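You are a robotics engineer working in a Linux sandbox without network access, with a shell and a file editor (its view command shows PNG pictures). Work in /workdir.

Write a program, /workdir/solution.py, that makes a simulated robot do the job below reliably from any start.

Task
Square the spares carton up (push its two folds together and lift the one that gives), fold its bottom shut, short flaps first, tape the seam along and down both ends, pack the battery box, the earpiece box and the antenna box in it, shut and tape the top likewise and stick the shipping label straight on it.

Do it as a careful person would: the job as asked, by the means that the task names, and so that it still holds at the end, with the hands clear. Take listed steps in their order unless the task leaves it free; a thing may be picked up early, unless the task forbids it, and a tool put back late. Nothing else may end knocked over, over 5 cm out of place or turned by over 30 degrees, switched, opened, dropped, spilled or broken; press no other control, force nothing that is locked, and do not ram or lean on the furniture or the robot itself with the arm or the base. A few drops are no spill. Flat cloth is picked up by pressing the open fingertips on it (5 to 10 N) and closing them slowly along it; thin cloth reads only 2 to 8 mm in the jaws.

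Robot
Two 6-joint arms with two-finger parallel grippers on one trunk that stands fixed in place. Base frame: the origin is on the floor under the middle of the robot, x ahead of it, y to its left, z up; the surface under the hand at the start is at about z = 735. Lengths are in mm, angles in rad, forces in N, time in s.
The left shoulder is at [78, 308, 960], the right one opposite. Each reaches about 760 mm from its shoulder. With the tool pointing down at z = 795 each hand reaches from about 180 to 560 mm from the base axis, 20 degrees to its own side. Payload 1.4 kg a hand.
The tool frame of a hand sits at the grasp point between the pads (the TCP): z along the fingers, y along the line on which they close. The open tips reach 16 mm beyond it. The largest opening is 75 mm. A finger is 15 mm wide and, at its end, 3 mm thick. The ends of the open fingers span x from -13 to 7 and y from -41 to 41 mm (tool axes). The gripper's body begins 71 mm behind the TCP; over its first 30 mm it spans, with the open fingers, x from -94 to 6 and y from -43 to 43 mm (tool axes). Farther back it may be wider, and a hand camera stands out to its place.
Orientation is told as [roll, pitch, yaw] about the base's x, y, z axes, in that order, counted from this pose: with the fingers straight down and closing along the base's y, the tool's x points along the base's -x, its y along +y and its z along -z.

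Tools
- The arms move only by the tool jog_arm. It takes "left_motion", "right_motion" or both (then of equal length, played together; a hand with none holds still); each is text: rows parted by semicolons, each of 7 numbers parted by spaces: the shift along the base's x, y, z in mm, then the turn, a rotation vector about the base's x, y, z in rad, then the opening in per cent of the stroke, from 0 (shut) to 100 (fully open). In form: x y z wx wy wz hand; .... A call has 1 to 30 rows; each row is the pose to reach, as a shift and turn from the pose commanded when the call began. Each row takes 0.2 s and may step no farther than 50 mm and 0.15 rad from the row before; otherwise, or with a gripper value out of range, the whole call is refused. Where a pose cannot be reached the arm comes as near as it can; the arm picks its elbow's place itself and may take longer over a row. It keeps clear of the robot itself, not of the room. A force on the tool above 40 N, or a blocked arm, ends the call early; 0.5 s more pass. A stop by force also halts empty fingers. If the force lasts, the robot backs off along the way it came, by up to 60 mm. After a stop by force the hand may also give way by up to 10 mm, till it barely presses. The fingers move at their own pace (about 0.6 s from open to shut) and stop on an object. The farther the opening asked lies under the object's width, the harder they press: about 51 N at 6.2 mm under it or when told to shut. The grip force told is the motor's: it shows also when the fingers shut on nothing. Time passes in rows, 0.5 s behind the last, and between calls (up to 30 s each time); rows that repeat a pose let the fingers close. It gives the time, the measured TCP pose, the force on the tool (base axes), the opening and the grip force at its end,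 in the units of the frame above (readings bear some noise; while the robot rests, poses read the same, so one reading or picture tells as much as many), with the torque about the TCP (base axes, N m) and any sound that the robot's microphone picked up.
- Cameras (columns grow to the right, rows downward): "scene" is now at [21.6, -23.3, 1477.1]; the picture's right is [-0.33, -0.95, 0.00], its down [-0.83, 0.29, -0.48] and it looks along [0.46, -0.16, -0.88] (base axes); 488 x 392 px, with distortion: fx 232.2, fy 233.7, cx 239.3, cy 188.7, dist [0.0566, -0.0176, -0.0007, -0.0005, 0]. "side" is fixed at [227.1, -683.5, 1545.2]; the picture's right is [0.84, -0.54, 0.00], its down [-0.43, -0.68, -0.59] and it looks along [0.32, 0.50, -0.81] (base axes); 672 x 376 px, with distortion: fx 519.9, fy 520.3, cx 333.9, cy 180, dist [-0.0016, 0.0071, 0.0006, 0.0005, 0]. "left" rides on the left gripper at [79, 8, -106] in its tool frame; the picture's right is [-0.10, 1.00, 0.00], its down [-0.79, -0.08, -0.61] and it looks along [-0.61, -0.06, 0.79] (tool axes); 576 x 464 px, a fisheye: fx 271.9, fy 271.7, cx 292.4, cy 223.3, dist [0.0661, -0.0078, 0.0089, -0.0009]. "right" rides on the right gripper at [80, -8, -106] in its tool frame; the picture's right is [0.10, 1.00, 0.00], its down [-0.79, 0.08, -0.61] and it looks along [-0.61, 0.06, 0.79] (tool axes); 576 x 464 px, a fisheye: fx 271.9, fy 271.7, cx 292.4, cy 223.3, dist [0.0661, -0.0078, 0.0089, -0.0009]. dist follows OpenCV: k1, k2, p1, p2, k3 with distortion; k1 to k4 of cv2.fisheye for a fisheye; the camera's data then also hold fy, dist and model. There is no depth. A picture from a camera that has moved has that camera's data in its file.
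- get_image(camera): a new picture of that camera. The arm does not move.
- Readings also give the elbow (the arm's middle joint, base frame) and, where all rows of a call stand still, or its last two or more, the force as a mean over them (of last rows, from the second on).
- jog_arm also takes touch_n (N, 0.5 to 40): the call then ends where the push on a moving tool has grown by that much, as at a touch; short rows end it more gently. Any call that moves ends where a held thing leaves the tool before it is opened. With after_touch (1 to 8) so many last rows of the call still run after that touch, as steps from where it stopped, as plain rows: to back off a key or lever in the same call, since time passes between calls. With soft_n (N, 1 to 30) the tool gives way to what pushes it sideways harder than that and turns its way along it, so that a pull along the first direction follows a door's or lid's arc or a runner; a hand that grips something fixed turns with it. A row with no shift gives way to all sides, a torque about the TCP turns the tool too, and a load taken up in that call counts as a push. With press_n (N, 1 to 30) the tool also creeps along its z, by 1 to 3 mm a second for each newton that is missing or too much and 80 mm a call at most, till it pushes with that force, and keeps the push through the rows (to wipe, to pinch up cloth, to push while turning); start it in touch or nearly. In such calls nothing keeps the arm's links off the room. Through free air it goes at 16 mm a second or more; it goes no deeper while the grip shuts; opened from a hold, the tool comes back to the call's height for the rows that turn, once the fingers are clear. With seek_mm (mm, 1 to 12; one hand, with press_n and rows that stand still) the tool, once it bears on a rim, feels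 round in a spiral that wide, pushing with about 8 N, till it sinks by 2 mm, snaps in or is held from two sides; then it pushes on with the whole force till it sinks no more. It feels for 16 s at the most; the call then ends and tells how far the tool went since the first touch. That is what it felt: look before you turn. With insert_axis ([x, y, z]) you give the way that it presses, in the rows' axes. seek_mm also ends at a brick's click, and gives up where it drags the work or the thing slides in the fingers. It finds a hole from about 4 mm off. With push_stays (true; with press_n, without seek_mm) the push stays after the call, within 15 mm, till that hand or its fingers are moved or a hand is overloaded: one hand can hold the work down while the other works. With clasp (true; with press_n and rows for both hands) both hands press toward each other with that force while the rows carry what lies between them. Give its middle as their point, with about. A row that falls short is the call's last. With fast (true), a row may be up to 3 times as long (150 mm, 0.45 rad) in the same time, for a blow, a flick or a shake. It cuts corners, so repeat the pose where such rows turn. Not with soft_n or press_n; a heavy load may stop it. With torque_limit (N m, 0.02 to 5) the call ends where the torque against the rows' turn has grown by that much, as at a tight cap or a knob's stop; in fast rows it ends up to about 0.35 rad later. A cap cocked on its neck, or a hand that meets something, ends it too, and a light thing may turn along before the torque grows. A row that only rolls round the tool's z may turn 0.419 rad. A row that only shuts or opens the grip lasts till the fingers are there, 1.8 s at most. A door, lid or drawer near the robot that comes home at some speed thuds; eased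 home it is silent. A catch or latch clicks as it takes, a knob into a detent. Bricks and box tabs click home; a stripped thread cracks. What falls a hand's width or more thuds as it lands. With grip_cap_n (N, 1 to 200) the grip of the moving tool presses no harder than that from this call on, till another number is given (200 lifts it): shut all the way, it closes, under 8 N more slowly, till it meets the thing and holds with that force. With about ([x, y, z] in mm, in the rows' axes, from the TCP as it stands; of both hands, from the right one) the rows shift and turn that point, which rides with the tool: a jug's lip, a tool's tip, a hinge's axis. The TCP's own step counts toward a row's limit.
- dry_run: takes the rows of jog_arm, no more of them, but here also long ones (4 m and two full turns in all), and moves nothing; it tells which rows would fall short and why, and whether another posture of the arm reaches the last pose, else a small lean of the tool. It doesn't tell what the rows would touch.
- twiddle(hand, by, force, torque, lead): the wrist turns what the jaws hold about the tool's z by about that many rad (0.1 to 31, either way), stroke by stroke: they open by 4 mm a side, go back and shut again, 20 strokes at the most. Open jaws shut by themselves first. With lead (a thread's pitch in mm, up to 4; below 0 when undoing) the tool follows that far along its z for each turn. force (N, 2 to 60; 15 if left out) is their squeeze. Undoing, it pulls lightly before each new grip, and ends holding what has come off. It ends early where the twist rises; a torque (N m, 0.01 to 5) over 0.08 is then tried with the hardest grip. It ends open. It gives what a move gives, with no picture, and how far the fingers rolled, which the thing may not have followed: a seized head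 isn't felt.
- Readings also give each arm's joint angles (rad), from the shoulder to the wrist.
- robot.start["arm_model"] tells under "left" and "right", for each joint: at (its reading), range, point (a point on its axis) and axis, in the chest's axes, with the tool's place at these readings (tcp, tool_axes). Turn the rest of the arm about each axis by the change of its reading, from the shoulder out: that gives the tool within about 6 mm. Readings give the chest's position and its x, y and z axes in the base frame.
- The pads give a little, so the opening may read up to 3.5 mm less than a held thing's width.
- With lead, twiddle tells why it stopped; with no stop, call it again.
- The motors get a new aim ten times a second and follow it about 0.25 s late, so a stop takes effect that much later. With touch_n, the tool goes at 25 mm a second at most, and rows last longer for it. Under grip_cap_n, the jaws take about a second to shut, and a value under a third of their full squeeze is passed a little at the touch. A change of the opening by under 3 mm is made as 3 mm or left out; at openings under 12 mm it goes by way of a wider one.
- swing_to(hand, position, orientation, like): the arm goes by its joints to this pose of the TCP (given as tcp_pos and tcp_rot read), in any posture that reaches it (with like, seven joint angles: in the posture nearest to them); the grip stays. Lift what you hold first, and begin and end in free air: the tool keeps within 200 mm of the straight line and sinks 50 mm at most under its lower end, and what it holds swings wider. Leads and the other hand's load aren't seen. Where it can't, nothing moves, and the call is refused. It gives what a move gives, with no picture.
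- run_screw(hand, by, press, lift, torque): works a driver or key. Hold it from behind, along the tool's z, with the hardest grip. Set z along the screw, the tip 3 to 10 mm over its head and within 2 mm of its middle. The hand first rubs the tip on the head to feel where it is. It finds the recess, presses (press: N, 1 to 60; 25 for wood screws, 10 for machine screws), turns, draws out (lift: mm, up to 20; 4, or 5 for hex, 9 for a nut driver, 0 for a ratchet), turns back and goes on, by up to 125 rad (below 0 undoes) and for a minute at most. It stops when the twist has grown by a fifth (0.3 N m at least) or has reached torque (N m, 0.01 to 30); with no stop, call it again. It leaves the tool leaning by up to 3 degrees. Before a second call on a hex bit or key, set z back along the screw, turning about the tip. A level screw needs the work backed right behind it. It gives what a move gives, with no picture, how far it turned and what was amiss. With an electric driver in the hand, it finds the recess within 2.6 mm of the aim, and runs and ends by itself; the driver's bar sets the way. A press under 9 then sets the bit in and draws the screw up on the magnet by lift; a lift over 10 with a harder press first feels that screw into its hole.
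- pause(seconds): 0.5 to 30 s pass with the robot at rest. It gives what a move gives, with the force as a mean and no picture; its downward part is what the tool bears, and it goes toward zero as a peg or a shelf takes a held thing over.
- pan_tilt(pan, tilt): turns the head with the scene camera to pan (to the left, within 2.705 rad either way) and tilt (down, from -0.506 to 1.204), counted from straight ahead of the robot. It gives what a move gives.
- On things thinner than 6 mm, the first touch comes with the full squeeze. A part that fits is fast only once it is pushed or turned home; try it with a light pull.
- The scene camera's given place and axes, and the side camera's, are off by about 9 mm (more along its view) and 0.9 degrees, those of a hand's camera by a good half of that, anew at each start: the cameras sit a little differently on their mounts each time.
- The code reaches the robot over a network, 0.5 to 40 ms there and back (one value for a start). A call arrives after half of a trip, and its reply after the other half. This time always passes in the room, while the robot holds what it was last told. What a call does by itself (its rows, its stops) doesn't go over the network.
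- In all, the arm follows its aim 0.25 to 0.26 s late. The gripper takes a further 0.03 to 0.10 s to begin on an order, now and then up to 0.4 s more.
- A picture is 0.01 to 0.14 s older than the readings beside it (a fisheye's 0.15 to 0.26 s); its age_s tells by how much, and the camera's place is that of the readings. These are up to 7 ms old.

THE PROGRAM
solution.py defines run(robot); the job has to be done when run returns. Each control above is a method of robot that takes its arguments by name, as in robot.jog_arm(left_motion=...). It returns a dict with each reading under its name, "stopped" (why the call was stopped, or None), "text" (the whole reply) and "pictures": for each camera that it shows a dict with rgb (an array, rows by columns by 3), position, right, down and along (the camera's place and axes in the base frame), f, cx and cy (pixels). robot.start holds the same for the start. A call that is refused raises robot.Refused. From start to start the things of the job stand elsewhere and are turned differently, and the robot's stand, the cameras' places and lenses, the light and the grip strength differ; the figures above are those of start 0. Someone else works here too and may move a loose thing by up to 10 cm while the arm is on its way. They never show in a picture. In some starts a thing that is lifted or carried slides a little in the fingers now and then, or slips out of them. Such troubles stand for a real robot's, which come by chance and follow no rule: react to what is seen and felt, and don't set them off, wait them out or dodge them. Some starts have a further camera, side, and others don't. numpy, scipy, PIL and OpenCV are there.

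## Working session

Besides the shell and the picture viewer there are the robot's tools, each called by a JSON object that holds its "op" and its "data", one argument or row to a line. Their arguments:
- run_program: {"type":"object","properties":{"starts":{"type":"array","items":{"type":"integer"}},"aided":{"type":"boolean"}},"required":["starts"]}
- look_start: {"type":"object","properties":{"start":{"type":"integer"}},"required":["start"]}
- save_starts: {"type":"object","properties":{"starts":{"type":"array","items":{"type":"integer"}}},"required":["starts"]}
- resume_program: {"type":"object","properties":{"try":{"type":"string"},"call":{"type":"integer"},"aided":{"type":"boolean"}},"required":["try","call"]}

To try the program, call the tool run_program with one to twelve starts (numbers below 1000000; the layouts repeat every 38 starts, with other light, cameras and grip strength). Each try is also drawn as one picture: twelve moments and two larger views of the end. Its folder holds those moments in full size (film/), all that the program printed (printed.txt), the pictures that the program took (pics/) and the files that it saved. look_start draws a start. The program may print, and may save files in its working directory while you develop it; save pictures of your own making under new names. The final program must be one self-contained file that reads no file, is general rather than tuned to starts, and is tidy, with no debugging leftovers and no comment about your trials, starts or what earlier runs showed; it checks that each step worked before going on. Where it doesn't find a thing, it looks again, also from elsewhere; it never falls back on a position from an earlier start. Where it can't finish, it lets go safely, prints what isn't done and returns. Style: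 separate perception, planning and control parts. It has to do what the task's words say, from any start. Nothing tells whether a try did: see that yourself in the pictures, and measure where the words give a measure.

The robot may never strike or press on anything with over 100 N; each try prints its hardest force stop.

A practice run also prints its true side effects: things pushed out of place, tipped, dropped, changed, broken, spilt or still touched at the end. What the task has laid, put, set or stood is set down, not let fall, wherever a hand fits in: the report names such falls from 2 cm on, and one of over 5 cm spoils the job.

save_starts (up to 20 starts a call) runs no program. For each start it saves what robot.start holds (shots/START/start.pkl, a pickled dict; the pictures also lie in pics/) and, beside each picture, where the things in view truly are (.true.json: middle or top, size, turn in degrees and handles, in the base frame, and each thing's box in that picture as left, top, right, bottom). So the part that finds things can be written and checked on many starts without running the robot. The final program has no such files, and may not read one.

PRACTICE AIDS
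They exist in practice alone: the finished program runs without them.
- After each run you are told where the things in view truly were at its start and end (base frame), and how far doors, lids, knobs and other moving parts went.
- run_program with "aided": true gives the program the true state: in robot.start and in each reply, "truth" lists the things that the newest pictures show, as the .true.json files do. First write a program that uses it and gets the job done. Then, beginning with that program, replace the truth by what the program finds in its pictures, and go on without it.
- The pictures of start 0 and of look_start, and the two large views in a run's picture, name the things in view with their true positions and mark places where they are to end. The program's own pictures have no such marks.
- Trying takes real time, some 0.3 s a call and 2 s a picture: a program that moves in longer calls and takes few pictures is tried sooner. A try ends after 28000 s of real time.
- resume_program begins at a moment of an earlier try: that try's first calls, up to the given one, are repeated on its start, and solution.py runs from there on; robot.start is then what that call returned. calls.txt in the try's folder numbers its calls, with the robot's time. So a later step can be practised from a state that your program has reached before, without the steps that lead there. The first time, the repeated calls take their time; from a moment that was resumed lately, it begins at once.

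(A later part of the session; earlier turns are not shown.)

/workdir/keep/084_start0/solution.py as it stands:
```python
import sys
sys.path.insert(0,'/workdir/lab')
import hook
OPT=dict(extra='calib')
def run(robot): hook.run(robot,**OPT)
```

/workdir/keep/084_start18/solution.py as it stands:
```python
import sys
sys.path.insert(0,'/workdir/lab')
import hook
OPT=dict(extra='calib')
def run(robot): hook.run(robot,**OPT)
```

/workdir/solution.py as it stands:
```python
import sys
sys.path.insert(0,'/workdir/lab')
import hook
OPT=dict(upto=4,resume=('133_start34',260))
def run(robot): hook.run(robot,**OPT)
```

```bash
cd /workdir && sed -n '447,713p' runs/133_start3033/log.txt | grep -B1 "aim \[136\|aim \[111\|aim \[107" | grep -v "^--" | cut -c1-150 | sed 's/  */ /g'; echo; sed -n '1,400p' runs/133_start3024/log.txt | grep -B1 "aim \[136\|aim \[111\|aim \[107" | grep -v "^--" | cut -c1-150 | sed 's/  */ /g'
```

```text
#334 t658 move<settle R[ 582 -227 1058] F[ 1 -4 -5] w21.8 | 468 -157 -40.0 B sk-0.8 LRFB 90 90 90 90
 aim [136.5 -52. 14. -6.5] read [124. 5. -51.] F [-5. 1. -1.] true [138. 14. -51.] [12. 3. 2.] 
#336 t659 move<settle R[ 580 -223 1076] F[ 3 -4 -6] w21.8 
 aim [136.5 -30. 15. -6.5] read [124. 5. -34.] F [-6. -0. 0.] true [137. 16. -33.] [13. 3. 2.] 
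#338 t660 move<settle R[ 578 -222 1098] F[ 1 -4 -6] w21.8 | 466 -156 -40.0 B sk-0.8 LRFB 90 90 90 90
 aim [136.5 -12. 15. -6.5] read [120. 4. -12.] F [-6. 0. 0.] true [134. 16. -12.] [12. 3. 1.] 
#340 t661 move<climb R[ 577 -222 1101] F[ 3 -4 -5] w21.8 | 466 -156 -41.0 B sk-0.8 LRFB 90 90 90 90
 aim [136.5 -8. 15. -6.5] read [121. 5. -8.] F [-6. -0. 0.] true [136. 19. -8.] [13. 3. 3.] 
#341 t665 move<land R[ 525 -192 1121] F[-2 -1 -1] w21.8 | 482 -160 -40.0 B sk-0.8 LRFB 90 90 90 90
 aim [111. 17. 26. 0. 3.] read [102. -7. 17.] F [ 1. 1. -3.] true [97. -2. 18.] [24. 2. 3.] 
#342 t666 move<settle R[ 525 -191 1119] F[0 0 4] w21.8 {'heard': 'rip'} 
 aim [107. 17. 26. 0. 7.] read [101. -7. 15.] F [ 1. 1. -7.] true [97. -2. 18.] [24. 2. 3.] rip
#393 t760 move<settle R[ 575 -232 1057] F[ 4 -6 -1] w21.8 | 466 -156 -41.0 B sk-0.8 LRFB 90 90 90 90
 aim [136.5 -52. 14. -6.5] read [123. -1. -53.] F [-5. 0. -1.] true [139. 12. -55.] [12. 4. 1.] 
#395 t761 move<settle R[ 572 -227 1075] F[ 0 -4 -7] w21.8 | 465 -156 -41.0 B sk-0.8 LRFB 90 90 90 90
 aim [136.5 -30. 15. -6.5] read [123. -1. -35.] F [-6. -0. 0.] true [137. 13. -36.] [13. 3. 2.] 
#397 t762 move<settle R[ 570 -227 1094] F[ 3 -4 -6] w21.8 {'heard': 'rip'} | 462 -156 -41.0 B sk-0.8 LRFB 90 90 90 90
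 aim [136.5 -12. 15. -6.5] read [121. -3. -16.] F [-5. 0. 0.] true [137. 12. -18.] [12. 3. 1.] rip
#399 t763 move<climb R[ 568 -225 1104] F[ 4 -4 -4] w21.8 
 aim [136.5 -8. 15. -6.5] read [120. 1. -6.] F [-5. -0. -0.] true [135. 13. -8.] [13. 3. 2.] 
#400 t766 move<land R[ 522 -193 1122] F[4 0 1] w21.8 | 478 -160 -41.0 B sk-0.8 LRFB 90 90 90 90
 aim [111. 17. 26. 0. 3.] read [107. -5. 19.] F [ 0. 1. -3.] true [102. 2. 18.] [25. 3. 2.] 
#401 t767 move<settle R[ 522 -192 1121] F[3 0 4] w21.8 {'heard': 'snap, rip'} 
 aim [107. 17. 26. 0. 7.] read [105. -5. 15.] F [-0. -0. -7.] true [103. 3. 18.] [25. 3. 2.] snap, rip
#452 t861 move<settle R[ 568 -237 1055] F[11 -5 -3] w21.8 | 463 -156 -41.0 B sk-0.8 LRFB 90 90 90 90
 aim [136.5 -52. 14. -6.5] read [125. -6. -55.] F [-5. 0. -1.] true [139. 5. -57.] [12. 5. 1.] 
#454 t862 move<settle R[ 564 -233 1075] F[ 3 -4 -6] w21.8 | 460 -155 -42.0 B sk-0.8 LRFB 90 90 90 90
 aim [136.5 -30. 15. -6.5] read [123. -8. -35.] F [-6. 0. 0.] true [137. 7. -36.] [12. 4. 3.] 
#456 t864 move<settle R[ 561 -233 1095] F[ 2 -3 -6] w21.8 {'heard': 'rip'} | 458 -155 -43.0 B sk-0.8 LRFB 90 90 90 90
 aim [136.5 -12. 15. -6.5] read [120. -7. -15.] F [-5. 0. 0.] true [136. 9. -16.] [12. 4. 4.] rip
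#458 t864 move<climb R[ 557 -232 1103] F[ 1 -3 -5] w21.8 | 456 -156 -43.0 B sk-0.8 LRFB 90 90 90 90
 aim [136.5 -8. 15. -6.5] read [120. -5. -6.] F [-5. -0. -0.] true [135. 9. -7.] [12. 4. 3.] 
#459 t868 move<land R[ 518 -198 1123] F[-2 -1 -4] w21.8 | 470 -158 -43.0 B sk-0.8 LRFB 90 90 90 90
 aim [111. 17. 26. 0. 3.] read [111. -6. 21.] F [ 0. 1. -3.] true [110. 3. 21.] [25. 4. 2.] 
#460 t869 move<settle R[ 517 -194 1120] F[ 2 -1 3] w21.8 {'heard': 'rip'} | 472 -159 -43.0 B sk-0.8 LRFB 90 90 90 90
 aim [107. 17. 26. 0. 7.] read [106. -7. 13.] F [-1. -0. -6.] true [105. -1. 18.] [25. 3. 2.] rip

#252 t501 move<settle R[ 578 -257 1045] F[ 0 -3 -6] w21.9 | 476 -174 -43.0 B sk-0.1 LRFB 90 90 90 90
 aim [136.5 -52. 14. -6.5] read [126. 0. -53.] F [-6. -0. -0.] true [137. -8. -52.] [12. 1. 1.] 
#254 t502 move<settle R[ 576 -253 1045] F[-1 -4 -6] w21.9 
 aim [136.5 -52. 14. -6.5] read [139. -6. -52.] F [-6. 0. 0.] true [136. -5. -53.] [13. 1. -0.] 
#256 t503 move<settle R[ 576 -251 1045] F[ 1 -3 -6] w21.9 
 aim [136.5 -52. 14. -6.5] read [140. -5. -52.] F [-6. 1. -0.] true [136. -4. -52.] [13. 1. -0.] 
#257 t504 move<settle R[ 577 -246 1064] F[ 2 -4 -7] w21.9 {'heard': 'rip'} 
 aim [136.5 -30. 15. -6.5] read [140. -1. -33.] F [-6. -0. 1.] true [138. -0. -33.] [14. 1. -0.] rip
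#259 t505 move<settle R[ 577 -246 1083] F[ 2 -3 -6] w21.9 {'heard': 'rip'} | 476 -173 -43.0 B sk-0.1 LRFB 90 90 90 90
 aim [136.5 -12. 15. -6.5] read [140. -1. -14.] F [-6. -0. 1.] true [137. 0. -14.] [14. 1. -0.] rip
#261 t506 move<climb R[ 578 -245 1089] F[ 3 -4 -6] w21.9 
 aim [136.5 -8. 15. -6.5] read [140. -1. -8.] F [-6. -0. 1.] true [136. 1. -9.] [14. 1. -0.] 
#262 t509 move<land R[ 526 -203 1109] F[ 2 -1 2] w21.9 {'heard': 'rip'} | 476 -174 -43.0 B sk-0.1 LRFB 90 90 90 90
 aim [111. 17. 26. 0. 3.] read [106. -0. 18.] F [ 0. -0. -3.] true [95. 1. 18.] [24. 1. 2.] rip
#263 t510 move<settle R[ 526 -203 1108] F[5 1 4] w21.9 
 aim [107. 17. 26. 0. 7.] read [105. -3. 16.] F [-0. -0. -6.] true [93. 0. 17.] [23. 1. 1.] 
```

```bash
cd /workdir && python3 lab/build.py dev
```

```text
3089 lines; 0 long
unused globals: []
```

{"op": "run_program", "data": {
  "starts": [3990,3991,3992,3993,3994,3995,3996,3997,3998,3999,4024,4025],
  "aided": true
}}

```text
start 3990: the program ran to its end; ended at 1165 s after 600 calls; force stops 0; side effects: none; picture: runs/136_start3990/film.png
truly, at the start (base frame, mm): battery box middle [464.0, -25.0, 749.0], turned 2.0 degrees; spares carton inside top [455.0, -195.0, 823.0], turned -90.0 degrees; earpiece box middle [484.0, 137.0, 751.0], turned 156.0 degrees; antenna box middle [388.0, 114.0, 748.0], turned -113.0 degrees; shipping label middle [650.0, 50.0, 810.0], turned -90.0 degrees; spares carton left bottom flap middle [410.0, -160.0, 744.0], turned to 0.0 degrees (shut 90.0, open 0.0); spares carton front bottom flap middle [406.0, -195.0, 737.0], turned to 0.0 degrees (shut 90.0, open 0.0); spares carton left wall middle [500.0, -160.0, 744.0], turned to 2.0 degrees (shut 90.0, open 0.0);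 spares carton back bottom flap middle [406.0, -365.0, 747.0], turned to 0.0 degrees (shut 90.0, open 0.0); spares carton back wall middle [500.0, -365.0, 747.0], turned to 178.0 degrees (shut 90.0, open 0.0); spares carton left top flap middle [590.0, -160.0, 744.0], turned to 0.0 degrees (shut 90.0, open 0.0); spares carton right bottom flap middle [410.0, -400.0, 740.0], turned to -0.0 degrees (shut 90.0, open 0.0); spares carton front top flap middle [594.0, -195.0, 737.0], turned to 0.0 degrees (shut 90.0, open 0.0); spares carton right wall middle [500.0, -400.0, 740.0], turned to 2.0 degrees (shut 90.0, open 0.0); spares carton back top flap middle [594.0, -365.0, 747.0], turned to 0.0 degrees (shut 90.0, open 0.0); spares carton right top flap middle [590.0, -400.0, 740.0], turned to -0.0 degrees (shut 90.0, open 0.0)
truly, at the end (base frame, mm): spares carton middle [539.0, -124.0, 787.0], turned -42.0 degrees; battery box middle [447.0, -238.0, 755.0], turned -42.0 degrees; spares carton inside top [480.0, -188.0, 743.0], turned -42.0 degrees; earpiece box middle [521.0, -150.0, 756.0], turned 144.0 degrees; antenna box middle [480.0, -192.0, 755.0], turned -40.0 degrees; shipping label middle [510.0, -149.0, 840.0], turned -133.0 degrees; red tape gun middle [512.0, -615.0, 764.0], turned 10.0 degrees; spares carton back wall middle [422.0, -252.0, 787.0], turned to 90.0 degrees (shut 90.0, open 0.0); spares carton back top flap middle [451.0, -220.0, 838.0], turned to 90.2 degrees (shut 90.0, open 0.0); spares carton right top flap middle [538.0, -241.0, 834.0], turned to 90.0 degrees (shut 90.0, open 0.0); spares carton right wall middle [570.0, -270.0, 787.0], turned to 90.0 degrees (shut 90.0, open 0.0); spares carton back bottom flap middle [451.0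, -220.0, 737.0], turned to 90.0 degrees (shut 90.0, open 0.0)
truly, parts that move: spares carton left bottom flap turns from 90 (shut) to 0 (open) degrees: 0 at the start, -1.5 to 147.1 on the way, 89.7 at the end; spares carton front bottom flap turns from 90 (shut) to 0 (open) degrees: 0 at the start, -0.6 to 90.3 on the way, 90 at the end; spares carton left wall turns from 90 (shut) to 0 (open) degrees: 2 at the start, 2 to 135 on the way, 90 at the end; spares carton back bottom flap turns from 90 (shut) to 0 (open) degrees: 0 at the start, -10.9 to 90.3 on the way, 90 at the end; spares carton back wall turns from 90 (shut) to 0 (open) degrees: 178 at the start, 45 to 178 on the way, 90 at the end; spares carton left top flap turns from 90 (shut) to 0 (open) degrees: 0 at the start, 0 to 144.4 on the way, 90 at the end; spares carton right bottom flap turns from 90 (shut) to 0 (open) degrees: -0 at the start, -0 to 140.3 on the way, 89.7 at the end; spares carton front top flap turns from 90 (shut) to 0 (open) degrees: 0 at the start, -3.5 to 90.3 on the way, 90.3 at the end
#231 Trouble: the tape gun's handle is not between the fingers.
#261 Trouble: the tape gun's handle is not between the fingers.

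start 3991: the program ran to its end; ended at 1111 s after 572 calls; force stops 0; side effects: none; picture: runs/136_start3991/film.png
truly, at the start (base frame, mm): battery box middle [393.0, 47.0, 749.0], turned 164.0 degrees; spares carton inside top [483.0, -117.0, 823.0], turned -118.0 degrees; earpiece box middle [531.0, 100.0, 751.0], turned 120.0 degrees; antenna box middle [410.0, 171.0, 748.0], turned 145.0 degrees; shipping label middle [673.0, 112.0, 810.0], turned -71.0 degrees; spares carton back bottom flap middle [360.0, -244.0, 747.0], turned to 0.0 degrees (shut 90.0, open 0.0); spares carton right bottom flap middle [347.0, -277.0, 740.0], turned to -0.0 degrees (shut 90.0, open 0.0); spares carton front bottom flap middle [440.0, -94.0, 737.0], turned to 0.0 degrees (shut 90.0, open 0.0); spares carton left bottom flap middle [460.0, -65.0, 744.0], turned to 0.0 degrees (shut 90.0, open 0.0); spares carton back wall middle [443.0, -288.0, 747.0], turned to 178.0 degrees (shut 90.0, open 0.0); spares carton right wall middle [426.0, -319.0, 740.0], turned to 2.0 degrees (shut 90.0, open 0.0); spares carton left wall middle [539.0, -107.0, 744.0], turned to 2.0 degrees (shut 90.0, open 0.0); spares carton back top flap middle [525.0, -332.0, 747.0], turned to 0.0 degrees (shut 90.0, open 0.0); label feeder middle [698.0, 121.0, 772.0], turned -71.0 degrees; spares carton right top flap middle [505.0, -362.0, 740.0], turned to -0.0 degrees (shut 90.0, open 0.0); spares carton front top flap middle [605.0, -183.0, 737.0], turned to 0.0 degrees (shut 90.0, open 0.0)
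truly, at the end (base frame, mm): spares carton middle [544.0, -100.0, 787.0], turned -43.0 degrees; battery box middle [455.0, -216.0, 755.0], turned 137.0 degrees; spares carton inside top [485.0, -163.0, 743.0], turned -43.0 degrees; earpiece box middle [538.0, -133.0, 757.0], turned 140.0 degrees; antenna box middle [480.0, -165.0, 755.0], turned 139.0 degrees; shipping label middle [519.0, -133.0, 840.0], turned -134.0 degrees; red tape gun middle [522.0, -517.0, 764.0], turned 3.0 degrees; spares carton back wall middle [430.0, -230.0, 787.0], turned to 92.3 degrees (shut 90.0, open 0.0); spares carton back top flap middle [459.0, -199.0, 838.0], turned to 90.2 degrees (shut 90.0, open 0.0); spares carton right top flap middle [543.0, -220.0, 834.0], turned to 90.2 degrees (shut 90.0, open 0.0)
truly, parts that move: spares carton back bottom flap turns from 90 (shut) to 0 (open) degrees: 0 at the start, -9.7 to 90.3 on the way, 90 at the end; spares carton right bottom flap turns from 90 (shut) to 0 (open) degrees: -0 at the start, -0 to 149.9 on the way, 89.7 at the end; spares carton front bottom flap turns from 90 (shut) to 0 (open) degrees: 0 at the start, -0.7 to 90.3 on the way, 90 at the end; spares carton left bottom flap turns from 90 (shut) to 0 (open) degrees: 0 at the start, -0.1 to 148.5 on the way, 89.7 at the end; spares carton back wall turns from 90 (shut) to 0 (open) degrees: 178 at the start, 46.5 to 178 on the way, 92.3 at the end; spares carton right wall turns from 90 (shut) to 0 (open) degrees: 2 at the start, 2 to 133.5 on the way, 87.7 at the end; spares carton left wall turns from 90 (shut) to 0 (open) degrees: 2 at the start, 2 to 133.5 on the way, 87.7 at the end; spares carton back top flap turns from 90 (shut) to 0 (open) degrees: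 0 at the start, -1.7 to 90.3 on the way, 90.2 at the end

start 3992: the program ran to its end; ended at 1060 s after 541 calls; force stops 0; side effects: none; picture: runs/136_start3992/film.png
truly, at the start (base frame, mm): spares carton middle [469.0, -236.0, 737.0], turned -99.0 degrees; battery box middle [399.0, -10.0, 749.0], turned -22.0 degrees; spares carton inside top [425.0, -229.0, 823.0], turned -99.0 degrees; earpiece box middle [375.0, 135.0, 751.0], turned -84.0 degrees; antenna box middle [530.0, -31.0, 748.0], turned -146.0 degrees; shipping label middle [665.0, 59.0, 810.0], turned -88.0 degrees; spares carton front bottom flap middle [377.0, -221.0, 737.0], turned to 0.0 degrees (shut 90.0, open 0.0); spares carton left bottom flap middle [386.0, -187.0, 744.0], turned to 0.0 degrees (shut 90.0, open 0.0); spares carton back bottom flap middle [350.0, -389.0, 747.0], turned to 0.0 degrees (shut 90.0, open 0.0); spares carton right bottom flap middle [348.0, -424.0, 740.0], turned to -0.0 degrees (shut 90.0, open 0.0); spares carton left wall middle [475.0, -201.0, 744.0], turned to 2.0 degrees (shut 90.0, open 0.0); spares carton back wall middle [442.0, -403.0, 747.0], turned to 178.0 degrees (shut 90.0, open 0.0); spares carton right wall middle [437.0, -438.0, 740.0], turned to 2.0 degrees (shut 90.0, open 0.0); spares carton left top flap middle [564.0, -215.0, 744.0], turned to 0.0 degrees (shut 90.0, open 0.0); spares carton front top flap middle [562.0, -251.0, 737.0], turned to 0.0 degrees (shut 90.0, open 0.0); spares carton back top flap middle [535.0, -418.0, 747.0], turned to 0.0 degrees (shut 90.0, open 0.0)
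truly, at the end (base frame, mm): spares carton middle [537.0, -122.0, 787.0], turned -43.0 degrees; battery box middle [448.0, -238.0, 755.0], turned -43.0 degrees; spares carton inside top [479.0, -185.0, 743.0], turned -43.0 degrees; earpiece box middle [528.0, -151.0, 757.0], turned -41.0 degrees; antenna box middle [471.0, -188.0, 755.0], turned -40.0 degrees; shipping label middle [514.0, -157.0, 840.0], turned -134.0 degrees; spares carton back wall middle [422.0, -252.0, 787.0], turned to 91.2 degrees (shut 90.0, open 0.0); spares carton back top flap middle [452.0, -220.0, 838.0], turned to 90.2 degrees (shut 90.0, open 0.0); red tape gun middle [594.0, -588.0, 764.0], turned 19.0 degrees; spares carton right top flap middle [537.0, -240.0, 834.0], turned to 90.0 degrees (shut 90.0, open 0.0); spares carton right wall middle [570.0, -269.0, 787.0], turned to 88.8 degrees (shut 90.0, open 0.0); spares carton back bottom flap middle [452.0, -220.0, 737.0], turned to 90.0 degrees (shut 90.0, open 0.0)
truly, parts that move: spares carton front bottom flap turns from 90 (shut) to 0 (open) degrees: 0 at the start, -0.4 to 90.3 on the way, 90 at the end; spares carton left bottom flap turns from 90 (shut) to 0 (open) degrees: 0 at the start, -0.8 to 145.7 on the way, 89.7 at the end; spares carton back bottom flap turns from 90 (shut) to 0 (open) degrees: 0 at the start, -12 to 90.3 on the way, 90 at the end; spares carton right bottom flap turns from 90 (shut) to 0 (open) degrees: -0 at the start, -0 to 143.3 on the way, 89.7 at the end; spares carton left wall turns from 90 (shut) to 0 (open) degrees: 2 at the start, 2 to 135 on the way, 88.8 at the end; spares carton back wall turns from 90 (shut) to 0 (open) degrees: 178 at the start, 45 to 178 on the way, 91.2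 at the end; spares carton right wall turns from 90 (shut) to 0 (open) degrees: 2 at the start, 2 to 135 on the way, 88.8 at the end; spares carton left top flap turns from 90 (shut) to 0 (open) degrees: 0 at the start, 0 to 144 on the way, 90 at the end

start 3993: the program ran to its end; ended at 1272 s after 668 calls; force stops 0; side effects: none; picture: runs/136_start3993/film.png
truly, at the start (base frame, mm): spares carton middle [537.0, -185.0, 737.0], turned -95.0 degrees; battery box middle [631.0, -2.0, 749.0], turned 3.0 degrees; spares carton inside top [492.0, -181.0, 823.0], turned -95.0 degrees; earpiece box middle [654.0, 159.0, 751.0], turned -179.0 degrees; antenna box middle [502.0, 131.0, 748.0], turned 165.0 degrees; shipping label middle [776.0, 73.0, 810.0], turned -72.0 degrees; spares carton back bottom flap middle [429.0, -346.0, 747.0], turned to 0.0 degrees (shut 90.0, open 0.0); spares carton front bottom flap middle [443.0, -177.0, 737.0], turned to 0.0 degrees (shut 90.0, open 0.0); spares carton left bottom flap middle [450.0, -142.0, 744.0], turned to 0.0 degrees (shut 90.0, open 0.0); spares carton back wall middle [523.0, -354.0, 747.0], turned to 178.0 degrees (shut 90.0, open 0.0); spares carton left wall middle [540.0, -150.0, 744.0], turned to 2.0 degrees (shut 90.0, open 0.0); spares carton back top flap middle [616.0, -362.0, 747.0], turned to 0.0 degrees (shut 90.0, open 0.0); spares carton front top flap middle [630.0, -192.0, 737.0], turned to 0.0 degrees (shut 90.0, open 0.0); spares carton left top flap middle [630.0, -157.0, 744.0], turned to 0.0 degrees (shut 90.0, open 0.0)
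truly, at the end (base frame, mm): spares carton middle [566.0, -125.0, 787.0], turned -44.0 degrees; battery box middle [470.0, -235.0, 755.0], turned 135.0 degrees; spares carton inside top [505.0, -187.0, 743.0], turned -44.0 degrees; earpiece box middle [562.0, -160.0, 757.0], turned 136.0 degrees; antenna box middle [502.0, -193.0, 755.0], turned 137.0 degrees; shipping label middle [544.0, -160.0, 840.0], turned -135.0 degrees; spares carton back wall middle [444.0, -249.0, 787.0], turned to 89.9 degrees (shut 90.0, open 0.0); spares carton back top flap middle [474.0, -218.0, 838.0], turned to 90.2 degrees (shut 90.0, open 0.0); red tape gun middle [634.0, -610.0, 764.0], turned 10.0 degrees; spares carton right top flap middle [561.0, -242.0, 834.0], turned to 90.0 degrees (shut 90.0, open 0.0)
truly, parts that move: spares carton back bottom flap turns from 90 (shut) to 0 (open) degrees: 0 at the start, -9.4 to 90.3 on the way, 90 at the end; spares carton front bottom flap turns from 90 (shut) to 0 (open) degrees: 0 at the start, -0.6 to 90.3 on the way, 90 at the end; spares carton left bottom flap turns from 90 (shut) to 0 (open) degrees: 0 at the start, -1 to 143.8 on the way, 89.7 at the end; spares carton back wall turns from 90 (shut) to 0 (open) degrees: 178 at the start, 45 to 178 on the way, 89.9 at the end; spares carton left wall turns from 90 (shut) to 0 (open) degrees: 2 at the start, 2 to 135 on the way, 90.1 at the end; spares carton back top flap turns from 90 (shut) to 0 (open) degrees: 0 at the start, -3.9 to 90.3 on the way, 90.2 at the end; spares carton front top flap turns from 90 (shut) to 0 (open) degrees: 0 at the start, -2.2 to 90.3 on the way, 90.3 at the end; spares carton left top flap turns from 90 (shut) to 0 (open) degrees: 0 at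 the start, 0 to 146.2 on the way, 90 at the end

start 3994: the program ran to its end; ended at 1060 s after 538 calls; force stops 0; side effects: none; picture: runs/136_start3994/film.png
truly, at the start (base frame, mm): spares carton middle [378.0, -79.0, 737.0], turned -73.0 degrees; battery box middle [313.0, 308.0, 749.0], turned -88.0 degrees; spares carton inside top [336.0, -92.0, 823.0], turned -73.0 degrees; earpiece box middle [397.0, 179.0, 751.0], turned 120.0 degrees; antenna box middle [423.0, 290.0, 748.0], turned -28.0 degrees; shipping label middle [558.0, 172.0, 810.0], turned -64.0 degrees; spares carton left bottom flap middle [282.0, -72.0, 744.0], turned to 0.0 degrees (shut 90.0, open 0.0); spares carton left wall middle [368.0, -45.0, 744.0], turned to 2.0 degrees (shut 90.0, open 0.0); spares carton front bottom flap middle [289.0, -107.0, 737.0], turned to 0.0 degrees (shut 90.0, open 0.0); spares carton left top flap middle [454.0, -19.0, 744.0], turned to 0.0 degrees (shut 90.0, open 0.0); spares carton front top flap middle [468.0, -51.0, 737.0], turned to 0.0 degrees (shut 90.0, open 0.0); spares carton back bottom flap middle [339.0, -269.0, 747.0], turned to 0.0 degrees (shut 90.0, open 0.0); spares carton back wall middle [428.0, -241.0, 747.0], turned to 178.0 degrees (shut 90.0, open 0.0); spares carton right bottom flap middle [353.0, -301.0, 740.0], turned to -0.0 degrees (shut 90.0, open 0.0); spares carton right wall middle [439.0, -275.0, 740.0], turned to 2.0 degrees (shut 90.0, open 0.0); spares carton back top flap middle [518.0, -214.0, 747.0], turned to 0.0 degrees (shut 90.0, open 0.0)
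truly, at the end (base frame, mm): spares carton middle [542.0, -90.0, 787.0], turned -43.0 degrees; battery box middle [454.0, -207.0, 755.0], turned 137.0 degrees; spares carton inside top [483.0, -153.0, 743.0], turned -43.0 degrees; earpiece box middle [534.0, -119.0, 757.0], turned 137.0 degrees; antenna box middle [476.0, -152.0, 755.0], turned -41.0 degrees; shipping label middle [521.0, -126.0, 840.0], turned -136.0 degrees; red tape gun middle [468.0, -421.0, 764.0], turned 16.0 degrees; label feeder middle [581.0, 184.0, 772.0], turned -64.0 degrees; spares carton back wall middle [422.0, -215.0, 787.0], turned to 89.1 degrees (shut 90.0, open 0.0); spares carton back top flap middle [451.0, -183.0, 838.0], turned to 90.2 degrees (shut 90.0, open 0.0); spares carton right top flap middle [540.0, -206.0, 834.0], turned to 90.4 degrees (shut 90.0, open 0.0)
truly, parts that move: spares carton left bottom flap turns from 90 (shut) to 0 (open) degrees: 0 at the start, 0 to 148.7 on the way, 89.7 at the end; spares carton left wall turns from 90 (shut) to 0 (open) degrees: 2 at the start, 2 to 135 on the way, 90.9 at the end; spares carton front bottom flap turns from 90 (shut) to 0 (open) degrees: 0 at the start, -0.7 to 90.3 on the way, 90 at the end; spares carton left top flap turns from 90 (shut) to 0 (open) degrees: 0 at the start, 0 to 150.1 on the way, 91.3 at the end; spares carton front top flap turns from 90 (shut) to 0 (open) degrees: 0 at the start, -3.1 to 90.3 on the way, 90.3 at the end; spares carton back bottom flap turns from 90 (shut) to 0 (open) degrees: 0 at the start, -10.6 to 90.3 on the way, 90 at the end; spares carton back wall turns from 90 (shut) to 0 (open) degrees: 178 at the start, 45 to 178 on the way, 89.1 at the end; spares carton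 right bottom flap turns from 90 (shut) to 0 (open) degrees: -0 at the start, -0 to 146.3 on the way, 89.7 at the end

start 3995: the program ran to its end; ended at 1166 s after 577 calls; force stops 0; side effects: none; picture: runs/136_start3995/film.png
truly, at the start (base frame, mm): spares carton middle [450.0, -145.0, 737.0], turned -90.0 degrees; battery box middle [317.0, 175.0, 749.0], turned -114.0 degrees; spares carton inside top [405.0, -145.0, 823.0], turned -90.0 degrees; earpiece box middle [499.0, 41.0, 751.0], turned -142.0 degrees; antenna box middle [459.0, 160.0, 748.0], turned 20.0 degrees; shipping label middle [600.0, 100.0, 810.0], turned -90.0 degrees; spares carton left bottom flap middle [360.0, -110.0, 744.0], turned to 0.0 degrees (shut 90.0, open 0.0); spares carton front bottom flap middle [356.0, -145.0, 737.0], turned to 0.0 degrees (shut 90.0, open 0.0); spares carton left wall middle [450.0, -110.0, 744.0], turned to 2.0 degrees (shut 90.0, open 0.0); spares carton back bottom flap middle [356.0, -315.0, 747.0], turned to 0.0 degrees (shut 90.0, open 0.0); spares carton right bottom flap middle [360.0, -350.0, 740.0], turned to -0.0 degrees (shut 90.0, open 0.0); spares carton back wall middle [450.0, -315.0, 747.0], turned to 178.0 degrees (shut 90.0, open 0.0); spares carton left top flap middle [540.0, -110.0, 744.0], turned to 0.0 degrees (shut 90.0, open 0.0); spares carton right wall middle [450.0, -350.0, 740.0], turned to 2.0 degrees (shut 90.0, open 0.0); spares carton front top flap middle [544.0, -145.0, 737.0], turned to 0.0 degrees (shut 90.0, open 0.0); spares carton back top flap middle [544.0, -315.0, 747.0], turned to 0.0 degrees (shut 90.0, open 0.0)
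truly, at the end (base frame, mm): spares carton middle [539.0, -103.0, 787.0], turned -45.0 degrees; battery box middle [447.0, -215.0, 755.0], turned 133.0 degrees; spares carton inside top [477.0, -164.0, 743.0], turned -45.0 degrees; earpiece box middle [526.0, -133.0, 757.0], turned 141.0 degrees; antenna box middle [478.0, -166.0, 755.0], turned -45.0 degrees; shipping label middle [509.0, -131.0, 840.0], turned -135.0 degrees; red tape gun middle [464.0, -568.0, 764.0], turned 11.0 degrees; spares carton back wall middle [420.0, -229.0, 787.0], turned to 91.9 degrees (shut 90.0, open 0.0); spares carton back top flap middle [450.0, -199.0, 838.0], turned to 90.2 degrees (shut 90.0, open 0.0); spares carton right top flap middle [534.0, -223.0, 834.0], turned to 90.4 degrees (shut 90.0, open 0.0); spares carton right wall middle [565.0, -253.0, 787.0], turned to 88.1 degrees (shut 90.0, open 0.0)
truly, parts that move: spares carton left bottom flap turns from 90 (shut) to 0 (open) degrees: 0 at the start, -1.5 to 146.6 on the way, 89.7 at the end; spares carton front bottom flap turns from 90 (shut) to 0 (open) degrees: 0 at the start, -0.9 to 90.3 on the way, 90 at the end; spares carton left wall turns from 90 (shut) to 0 (open) degrees: 2 at the start, 2 to 135 on the way, 88.1 at the end; spares carton back bottom flap turns from 90 (shut) to 0 (open) degrees: 0 at the start, -9.5 to 90.3 on the way, 90 at the end; spares carton right bottom flap turns from 90 (shut) to 0 (open) degrees: -0 at the start, -0 to 141.3 on the way, 89.7 at the end; spares carton back wall turns from 90 (shut) to 0 (open) degrees: 178 at the start, 45 to 178 on the way, 91.9 at the end; spares carton left top flap turns from 90 (shut) to 0 (open) degrees: 0 at the start, 0 to 144.1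 on the way, 90 at the end; spares carton right wall turns from 90 (shut) to 0 (open) degrees: 2 at the start, 2 to 135 on the way, 88.1 at the end

start 3996: the program ran to its end; ended at 1046 s after 525 calls; force stops 0; side effects: none; picture: runs/136_start3996/film.png
truly, at the start (base frame, mm): spares carton middle [471.0, -204.0, 737.0], turned -91.0 degrees; battery box middle [416.0, 49.0, 749.0], turned 176.0 degrees; spares carton inside top [427.0, -203.0, 823.0], turned -91.0 degrees; earpiece box middle [546.0, -18.0, 751.0], turned 176.0 degrees; antenna box middle [567.0, 146.0, 748.0], turned -29.0 degrees; shipping label middle [679.0, 94.0, 810.0], turned -89.0 degrees; spares carton left bottom flap middle [382.0, -167.0, 744.0], turned to 0.0 degrees (shut 90.0, open 0.0); spares carton front bottom flap middle [377.0, -202.0, 737.0], turned to 0.0 degrees (shut 90.0, open 0.0); spares carton left wall middle [472.0, -169.0, 744.0], turned to 2.0 degrees (shut 90.0, open 0.0); spares carton back bottom flap middle [374.0, -372.0, 747.0], turned to 0.0 degrees (shut 90.0, open 0.0); spares carton back wall middle [468.0, -374.0, 747.0], turned to 178.0 degrees (shut 90.0, open 0.0); spares carton left top flap middle [562.0, -171.0, 744.0], turned to 0.0 degrees (shut 90.0, open 0.0); spares carton front top flap middle [565.0, -206.0, 737.0], turned to 0.0 degrees (shut 90.0, open 0.0); spares carton back top flap middle [561.0, -376.0, 747.0], turned to 0.0 degrees (shut 90.0, open 0.0)
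truly, at the end (base frame, mm): spares carton middle [534.0, -120.0, 787.0], turned -42.0 degrees; battery box middle [443.0, -234.0, 755.0], turned 137.0 degrees; spares carton inside top [476.0, -184.0, 743.0], turned -42.0 degrees; earpiece box middle [524.0, -149.0, 757.0], turned 141.0 degrees; antenna box middle [470.0, -188.0, 755.0], turned -41.0 degrees; shipping label middle [505.0, -151.0, 840.0], turned -133.0 degrees; red tape gun middle [555.0, -572.0, 764.0], turned 1.0 degrees; spares carton back wall middle [418.0, -249.0, 787.0], turned to 90.3 degrees (shut 90.0, open 0.0); spares carton back top flap middle [447.0, -217.0, 838.0], turned to 90.2 degrees (shut 90.0, open 0.0); spares carton right top flap middle [534.0, -237.0, 834.0], turned to 90.0 degrees (shut 90.0, open 0.0); spares carton right wall middle [566.0, -267.0, 787.0], turned to 89.7 degrees (shut 90.0, open 0.0); spares carton back bottom flap middle [447.0, -217.0, 737.0], turned to 90.0 degrees (shut 90.0, open 0.0)
truly, parts that move: spares carton left bottom flap turns from 90 (shut) to 0 (open) degrees: 0 at the start, 0 to 143.7 on the way, 89.7 at the end; spares carton front bottom flap turns from 90 (shut) to 0 (open) degrees: 0 at the start, -0.5 to 90.3 on the way, 90 at the end; spares carton left wall turns from 90 (shut) to 0 (open) degrees: 2 at the start, 2 to 135 on the way, 89.7 at the end; spares carton back bottom flap turns from 90 (shut) to 0 (open) degrees: 0 at the start, -10.7 to 90.3 on the way, 90 at the end; spares carton back wall turns from 90 (shut) to 0 (open) degrees: 178 at the start, 45 to 178 on the way, 90.3 at the end; spares carton left top flap turns from 90 (shut) to 0 (open) degrees: 0 at the start, 0 to 145.9 on the way, 90 at the end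; spares carton front top flap turns from 90 (shut) to 0 (open) degrees: 0 at the start, -2.6 to 90.3 on the way, 90.3 at the end; spares carton back top flap turns from 90 (shut) to 0 (open) degrees: 0 at the start, -2.8 to 90.3 on the way, 90.2 at the end

start 3997: the program ran to its end; ended at 1072 s after 548 calls; force stops 0; side effects: none; picture: runs/136_start3997/film.png
truly, at the start (base frame, mm): battery box middle [405.0, 62.0, 749.0], turned -1.0 degrees; spares carton inside top [472.0, -109.0, 823.0], turned -98.0 degrees; earpiece box middle [508.0, 115.0, 751.0], turned -28.0 degrees; antenna box middle [386.0, 197.0, 748.0], turned 42.0 degrees; shipping label middle [688.0, 81.0, 810.0], turned -109.0 degrees; spares carton front bottom flap middle [423.0, -103.0, 737.0], turned to 0.0 degrees (shut 90.0, open 0.0); spares carton back bottom flap middle [401.0, -271.0, 747.0], turned to 0.0 degrees (shut 90.0, open 0.0); spares carton left bottom flap middle [431.0, -69.0, 744.0], turned to 0.0 degrees (shut 90.0, open 0.0); spares carton right bottom flap middle [400.0, -307.0, 740.0], turned to -0.0 degrees (shut 90.0, open 0.0); spares carton back wall middle [494.0, -284.0, 747.0], turned to 178.0 degrees (shut 90.0, open 0.0); spares carton left wall middle [521.0, -80.0, 744.0], turned to 2.0 degrees (shut 90.0, open 0.0); spares carton right wall middle [489.0, -319.0, 740.0], turned to 2.0 degrees (shut 90.0, open 0.0); spares carton front top flap middle [609.0, -128.0, 737.0], turned to 0.0 degrees (shut 90.0, open 0.0); spares carton back top flap middle [587.0, -296.0, 747.0], turned to 0.0 degrees (shut 90.0, open 0.0); spares carton left top flap middle [610.0, -92.0, 744.0], turned to 0.0 degrees (shut 90.0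, open 0.0); spares carton right top flap middle [578.0, -330.0, 740.0], turned to -0.0 degrees (shut 90.0, open 0.0)
truly, at the end (base frame, mm): spares carton middle [537.0, -100.0, 787.0], turned -44.0 degrees; battery box middle [448.0, -216.0, 755.0], turned -43.0 degrees; spares carton inside top [477.0, -163.0, 743.0], turned -44.0 degrees; earpiece box middle [531.0, -132.0, 757.0], turned -42.0 degrees; antenna box middle [481.0, -169.0, 755.0], turned -42.0 degrees; shipping label middle [513.0, -133.0, 840.0], turned -134.0 degrees; spares carton back wall middle [422.0, -230.0, 787.0], turned to 92.3 degrees (shut 90.0, open 0.0); spares carton back top flap middle [452.0, -199.0, 838.0], turned to 90.2 degrees (shut 90.0, open 0.0); red tape gun middle [615.0, -542.0, 764.0], turned 7.0 degrees; spares carton right top flap middle [536.0, -221.0, 834.0], turned to 90.0 degrees (shut 90.0, open 0.0); spares carton right wall middle [568.0, -249.0, 787.0], turned to 87.7 degrees (shut 90.0, open 0.0)
truly, parts that move: spares carton front bottom flap turns from 90 (shut) to 0 (open) degrees: 0 at the start, -0.5 to 90.3 on the way, 90 at the end; spares carton back bottom flap turns from 90 (shut) to 0 (open) degrees: 0 at the start, -10.8 to 90.3 on the way, 90 at the end; spares carton left bottom flap turns from 90 (shut) to 0 (open) degrees: 0 at the start, -1.5 to 146.5 on the way, 89.7 at the end; spares carton right bottom flap turns from 90 (shut) to 0 (open) degrees: -0 at the start, -0 to 144 on the way, 89.7 at the end; spares carton back wall turns from 90 (shut) to 0 (open) degrees: 178 at the start, 45 to 178 on the way, 92.3 at the end; spares carton left wall turns from 90 (shut) to 0 (open) degrees: 2 at the start, 2 to 135 on the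 way, 87.7 at the end; spares carton right wall turns from 90 (shut) to 0 (open) degrees: 2 at the start, 2 to 135 on the way, 87.7 at the end; spares carton front top flap turns from 90 (shut) to 0 (open) degrees: 0 at the start, -2.2 to 90.3 on the way, 90.3 at the end

start 3998: the program ran to its end; ended at 1080 s after 552 calls; force stops 0; side effects: none; picture: runs/136_start3998/film.png
truly, at the start (base frame, mm): spares carton middle [450.0, -195.0, 737.0], turned -90.0 degrees; battery box middle [331.0, 51.0, 749.0], turned -3.0 degrees; spares carton inside top [405.0, -195.0, 823.0], turned -90.0 degrees; earpiece box middle [438.0, 29.0, 751.0], turned 89.0 degrees; antenna box middle [401.0, 153.0, 748.0], turned -157.0 degrees; shipping label middle [600.0, 50.0, 810.0], turned -90.0 degrees; spares carton left bottom flap middle [360.0, -160.0, 744.0], turned to 0.0 degrees (shut 90.0, open 0.0); spares carton front bottom flap middle [356.0, -195.0, 737.0], turned to 0.0 degrees (shut 90.0, open 0.0); spares carton left wall middle [450.0, -160.0, 744.0], turned to 2.0 degrees (shut 90.0, open 0.0); spares carton back bottom flap middle [356.0, -365.0, 747.0], turned to 0.0 degrees (shut 90.0, open 0.0); spares carton back wall middle [450.0, -365.0, 747.0], turned to 178.0 degrees (shut 90.0, open 0.0); spares carton right bottom flap middle [360.0, -400.0, 740.0], turned to -0.0 degrees (shut 90.0, open 0.0); spares carton left top flap middle [540.0, -160.0, 744.0], turned to 0.0 degrees (shut 90.0, open 0.0); spares carton front top flap middle [544.0, -195.0, 737.0], turned to 0.0 degrees (shut 90.0, open 0.0); spares carton right wall middle [450.0, -400.0, 740.0], turned to 2.0 degrees (shut 90.0, open 0.0); spares carton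 back top flap middle [544.0, -365.0, 747.0], turned to 0.0 degrees (shut 90.0, open 0.0)
truly, at the end (base frame, mm): spares carton middle [541.0, -126.0, 787.0], turned -42.0 degrees; battery box middle [451.0, -242.0, 755.0], turned -42.0 degrees; spares carton inside top [482.0, -190.0, 743.0], turned -42.0 degrees; earpiece box middle [527.0, -155.0, 757.0], turned 145.0 degrees; antenna box middle [500.0, -208.0, 754.0], turned 139.0 degrees; shipping label middle [517.0, -159.0, 841.0], turned -133.0 degrees; red tape gun middle [464.0, -614.0, 764.0], turned 11.0 degrees; spares carton back wall middle [427.0, -257.0, 787.0], turned to 91.2 degrees (shut 90.0, open 0.0); spares carton back top flap middle [456.0, -225.0, 838.0], turned to 90.2 degrees (shut 90.0, open 0.0); spares carton right top flap middle [541.0, -245.0, 834.0], turned to 90.0 degrees (shut 90.0, open 0.0); spares carton right wall middle [574.0, -273.0, 787.0], turned to 88.8 degrees (shut 90.0, open 0.0); spares carton back bottom flap middle [456.0, -225.0, 737.0], turned to 90.0 degrees (shut 90.0, open 0.0)
truly, parts that move: spares carton left bottom flap turns from 90 (shut) to 0 (open) degrees: 0 at the start, 0 to 143.3 on the way, 89.7 at the end; spares carton front bottom flap turns from 90 (shut) to 0 (open) degrees: 0 at the start, -0.2 to 90.3 on the way, 90 at the end; spares carton left wall turns from 90 (shut) to 0 (open) degrees: 2 at the start, 2 to 133 on the way, 88.8 at the end; spares carton back bottom flap turns from 90 (shut) to 0 (open) degrees: 0 at the start, -10.8 to 90.3 on the way, 90 at the end; spares carton back wall turns from 90 (shut) to 0 (open) degrees: 178 at the start, 47 to 178 on the way, 91.2 at the end; spares carton right bottom flap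 turns from 90 (shut) to 0 (open) degrees: -0 at the start, -0 to 146.7 on the way, 89.7 at the end; spares carton left top flap turns from 90 (shut) to 0 (open) degrees: 0 at the start, 0 to 143.8 on the way, 90 at the end; spares carton front top flap turns from 90 (shut) to 0 (open) degrees: 0 at the start, -2.4 to 90.3 on the way, 90.3 at the end
#96 Trouble: the battery box is not between the fingers.

start 3999: the program ran to its end; ended at 1116 s after 573 calls; force stops 0; side effects: none; picture: runs/136_start3999/film.png
truly, at the start (base frame, mm): spares carton middle [425.0, -102.0, 737.0], turned -66.0 degrees; battery box middle [307.0, 153.0, 749.0], turned -84.0 degrees; spares carton inside top [385.0, -121.0, 823.0], turned -66.0 degrees; earpiece box middle [514.0, 145.0, 751.0], turned 52.0 degrees; antenna box middle [501.0, 250.0, 748.0], turned 180.0 degrees; shipping label middle [639.0, 116.0, 810.0], turned -74.0 degrees; spares carton left bottom flap middle [329.0, -108.0, 744.0], turned to 0.0 degrees (shut 90.0, open 0.0); spares carton front bottom flap middle [340.0, -141.0, 737.0], turned to 0.0 degrees (shut 90.0, open 0.0); spares carton left wall middle [411.0, -70.0, 744.0], turned to 2.0 degrees (shut 90.0, open 0.0); spares carton left top flap middle [493.0, -33.0, 744.0], turned to 0.0 degrees (shut 90.0, open 0.0); spares carton front top flap middle [511.0, -64.0, 737.0], turned to 0.0 degrees (shut 90.0, open 0.0); spares carton back bottom flap middle [410.0, -296.0, 747.0], turned to 0.0 degrees (shut 90.0, open 0.0); spares carton back wall middle [495.0, -257.0, 747.0], turned to 178.0 degrees (shut 90.0, open 0.0); spares carton right bottom flap middle [428.0, -326.0, 740.0], turned to -0.0 degrees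 (shut 90.0, open 0.0); spares carton right wall middle [510.0, -289.0, 740.0], turned to 2.0 degrees (shut 90.0, open 0.0); spares carton back top flap middle [581.0, -218.0, 747.0], turned to 0.0 degrees (shut 90.0, open 0.0)
truly, at the end (base frame, mm): spares carton middle [541.0, -87.0, 787.0], turned -43.0 degrees; battery box middle [445.0, -197.0, 755.0], turned -43.0 degrees; spares carton inside top [482.0, -151.0, 743.0], turned -43.0 degrees; earpiece box middle [522.0, -111.0, 756.0], turned -37.0 degrees; antenna box middle [473.0, -149.0, 755.0], turned 140.0 degrees; shipping label middle [516.0, -111.0, 840.0], turned -134.0 degrees; red tape gun middle [496.0, -478.0, 764.0], turned 20.0 degrees; spares carton back wall middle [418.0, -210.0, 787.0], turned to 88.0 degrees (shut 90.0, open 0.0); spares carton back top flap middle [448.0, -179.0, 838.0], turned to 90.2 degrees (shut 90.0, open 0.0); spares carton right top flap middle [538.0, -201.0, 834.0], turned to 90.0 degrees (shut 90.0, open 0.0)
truly, parts that move: spares carton left bottom flap turns from 90 (shut) to 0 (open) degrees: 0 at the start, -1.5 to 141.3 on the way, 89.7 at the end; spares carton front bottom flap turns from 90 (shut) to 0 (open) degrees: 0 at the start, -0.5 to 90.3 on the way, 90 at the end; spares carton left wall turns from 90 (shut) to 0 (open) degrees: 2 at the start, 2 to 135 on the way, 92 at the end; spares carton left top flap turns from 90 (shut) to 0 (open) degrees: 0 at the start, 0 to 148.9 on the way, 90.3 at the end; spares carton front top flap turns from 90 (shut) to 0 (open) degrees: 0 at the start, -3.1 to 90.3 on the way, 90.3 at the end; spares carton back bottom flap turns from 90 (shut) to 0 (open) degrees: 0 at the start, -11.8 to 90.3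 on the way, 90 at the end; spares carton back wall turns from 90 (shut) to 0 (open) degrees: 178 at the start, 45 to 178 on the way, 88 at the end; spares carton right bottom flap turns from 90 (shut) to 0 (open) degrees: -0 at the start, -0 to 146.3 on the way, 89.7 at the end

start 4024: the program ran to its end; ended at 1134 s after 569 calls; force stops 0; side effects: none; picture: runs/136_start4024/film.png
truly, at the start (base frame, mm): spares carton middle [447.0, -221.0, 737.0], turned -91.0 degrees; battery box middle [378.0, 4.0, 749.0], turned 106.0 degrees; spares carton inside top [402.0, -220.0, 823.0], turned -91.0 degrees; earpiece box middle [489.0, 42.0, 751.0], turned 53.0 degrees; antenna box middle [380.0, 157.0, 748.0], turned 142.0 degrees; shipping label middle [611.0, 47.0, 810.0], turned -66.0 degrees; spares carton front bottom flap middle [353.0, -218.0, 737.0], turned to 0.0 degrees (shut 90.0, open 0.0); spares carton left bottom flap middle [358.0, -183.0, 744.0], turned to 0.0 degrees (shut 90.0, open 0.0); spares carton back bottom flap middle [349.0, -388.0, 747.0], turned to 0.0 degrees (shut 90.0, open 0.0); spares carton left wall middle [448.0, -186.0, 744.0], turned to 2.0 degrees (shut 90.0, open 0.0); spares carton back wall middle [443.0, -391.0, 747.0], turned to 178.0 degrees (shut 90.0, open 0.0); spares carton left top flap middle [538.0, -188.0, 744.0], turned to 0.0 degrees (shut 90.0, open 0.0); spares carton front top flap middle [541.0, -223.0, 737.0], turned to 0.0 degrees (shut 90.0, open 0.0); spares carton back top flap middle [536.0, -393.0, 747.0], turned to 0.0 degrees (shut 90.0, open 0.0)
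truly, at the end (base frame, mm): spares carton middle [538.0, -160.0, 787.0], turned -44.0 degrees; battery box middle [448.0, -275.0, 756.0], turned 136.0 degrees; spares carton inside top [478.0, -223.0, 743.0], turned -44.0 degrees; earpiece box middle [535.0, -194.0, 757.0], turned 136.0 degrees; antenna box middle [474.0, -225.0, 755.0], turned 140.0 degrees; shipping label middle [519.0, -194.0, 840.0], turned -136.0 degrees; red tape gun middle [519.0, -599.0, 764.0], turned 16.0 degrees; spares carton back wall middle [422.0, -289.0, 787.0], turned to 92.1 degrees (shut 90.0, open 0.0); spares carton back top flap middle [452.0, -258.0, 838.0], turned to 90.2 degrees (shut 90.0, open 0.0); spares carton right top flap middle [536.0, -280.0, 834.0], turned to 90.0 degrees (shut 90.0, open 0.0); spares carton right wall middle [568.0, -309.0, 787.0], turned to 87.9 degrees (shut 90.0, open 0.0); spares carton back bottom flap middle [452.0, -258.0, 737.0], turned to 90.0 degrees (shut 90.0, open 0.0); spares carton left top flap middle [424.0, -169.0, 834.0], turned to 90.0 degrees (shut 90.0, open 0.0); spares carton right bottom flap middle [536.0, -280.0, 740.0], turned to 89.7 degrees (shut 90.0, open 0.0); spares carton front top flap middle [508.0, -191.0, 838.0], turned to 90.3 degrees (shut 90.0, open 0.0)
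truly, parts that move: spares carton front bottom flap turns from 90 (shut) to 0 (open) degrees: 0 at the start, -1 to 90.3 on the way, 90 at the end; spares carton left bottom flap turns from 90 (shut) to 0 (open) degrees: 0 at the start, -1.5 to 143.8 on the way, 89.7 at the end; spares carton back bottom flap turns from 90 (shut) to 0 (open) degrees: 0 at the start, -11.3 to 90.3 on the way, 90 at the end; spares carton left wall turns from 90 (shut) to 0 (open) degrees: 2 at the start, 2 to 135 on the way, 87.9 at the end; spares carton back wall turns from 90 (shut) to 0 (open) degrees: 178 at the start, 45 to 178 on the way, 92.1 at the end; spares carton left top flap turns from 90 (shut) to 0 (open) degrees: 0 at the start, 0 to 143.6 on the way, 90 at the end; spares carton front top flap turns from 90 (shut) to 0 (open) degrees: 0 at the start, -2.7 to 90.3 on the way, 90.3 at the end; spares carton back top flap turns from 90 (shut) to 0 (open) degrees: 0 at the start, -2.6 to 90.3 on the way, 90.2 at the end

start 4025: the program ran to its end; ended at 1072 s after 539 calls; force stops 0; side effects: none; picture: runs/136_start4025/film.png
truly, at the start (base frame, mm): spares carton middle [360.0, -89.0, 737.0], turned -82.0 degrees; battery box middle [339.0, 114.0, 749.0], turned 107.0 degrees; spares carton inside top [316.0, -95.0, 823.0], turned -82.0 degrees; earpiece box middle [393.0, 228.0, 751.0], turned 94.0 degrees; antenna box middle [500.0, 185.0, 748.0], turned 65.0 degrees; shipping label middle [641.0, 160.0, 810.0], turned -106.0 degrees; spares carton left bottom flap middle [266.0, -67.0, 744.0], turned to 0.0 degrees (shut 90.0, open 0.0); spares carton front bottom flap middle [267.0, -102.0, 737.0], turned to 0.0 degrees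 (shut 90.0, open 0.0); spares carton left wall middle [355.0, -54.0, 744.0], turned to 2.0 degrees (shut 90.0, open 0.0); spares carton left top flap middle [444.0, -42.0, 744.0], turned to 0.0 degrees (shut 90.0, open 0.0); spares carton back bottom flap middle [291.0, -270.0, 747.0], turned to 0.0 degrees (shut 90.0, open 0.0); spares carton back wall middle [384.0, -257.0, 747.0], turned to 178.0 degrees (shut 90.0, open 0.0); spares carton front top flap middle [453.0, -76.0, 737.0], turned to 0.0 degrees (shut 90.0, open 0.0); spares carton right bottom flap middle [300.0, -305.0, 740.0], turned to -0.0 degrees (shut 90.0, open 0.0); spares carton right wall middle [389.0, -292.0, 740.0], turned to 2.0 degrees (shut 90.0, open 0.0); label feeder middle [666.0, 153.0, 772.0], turned -106.0 degrees
truly, at the end (base frame, mm): spares carton middle [542.0, -89.0, 787.0], turned -43.0 degrees; battery box middle [447.0, -200.0, 755.0], turned 137.0 degrees; spares carton inside top [483.0, -152.0, 743.0], turned -43.0 degrees; earpiece box middle [526.0, -113.0, 756.0], turned 139.0 degrees; antenna box middle [483.0, -156.0, 755.0], turned -43.0 degrees; shipping label middle [513.0, -118.0, 840.0], turned -134.0 degrees; red tape gun middle [441.0, -501.0, 764.0], turned 11.0 degrees; spares carton back wall middle [420.0, -213.0, 787.0], turned to 88.8 degrees (shut 90.0, open 0.0); spares carton back top flap middle [450.0, -181.0, 838.0], turned to 90.2 degrees (shut 90.0, open 0.0); spares carton right top flap middle [539.0, -204.0, 834.0], turned to 90.3 degrees (shut 90.0, open 0.0)
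truly, parts that move: spares carton left bottom flap turns from 90 (shut) to 0 (open) degrees: 0 at the start, -0.9 to 153.3 on the way, 89.7 at the end; spares carton front bottom flap turns from 90 (shut) to 0 (open) degrees: 0 at the start, -0.4 to 90.4 on the way, 90 at the end; spares carton left wall turns from 90 (shut) to 0 (open) degrees: 2 at the start, 2 to 135 on the way, 91.2 at the end; spares carton left top flap turns from 90 (shut) to 0 (open) degrees: 0 at the start, 0 to 152.8 on the way, 93.2 at the end; spares carton back bottom flap turns from 90 (shut) to 0 (open) degrees: 0 at the start, -10.8 to 90.4 on the way, 90 at the end; spares carton back wall turns from 90 (shut) to 0 (open) degrees: 178 at the start, 45 to 178 on the way, 88.8 at the end; spares carton front top flap turns from 90 (shut) to 0 (open) degrees: 0 at the start, -3.4 to 90.3 on the way, 90.3 at the end; spares carton right bottom flap turns from 90 (shut) to 0 (open) degrees: -0 at the start, -0 to 149.2 on the way, 89.7 at the end
```

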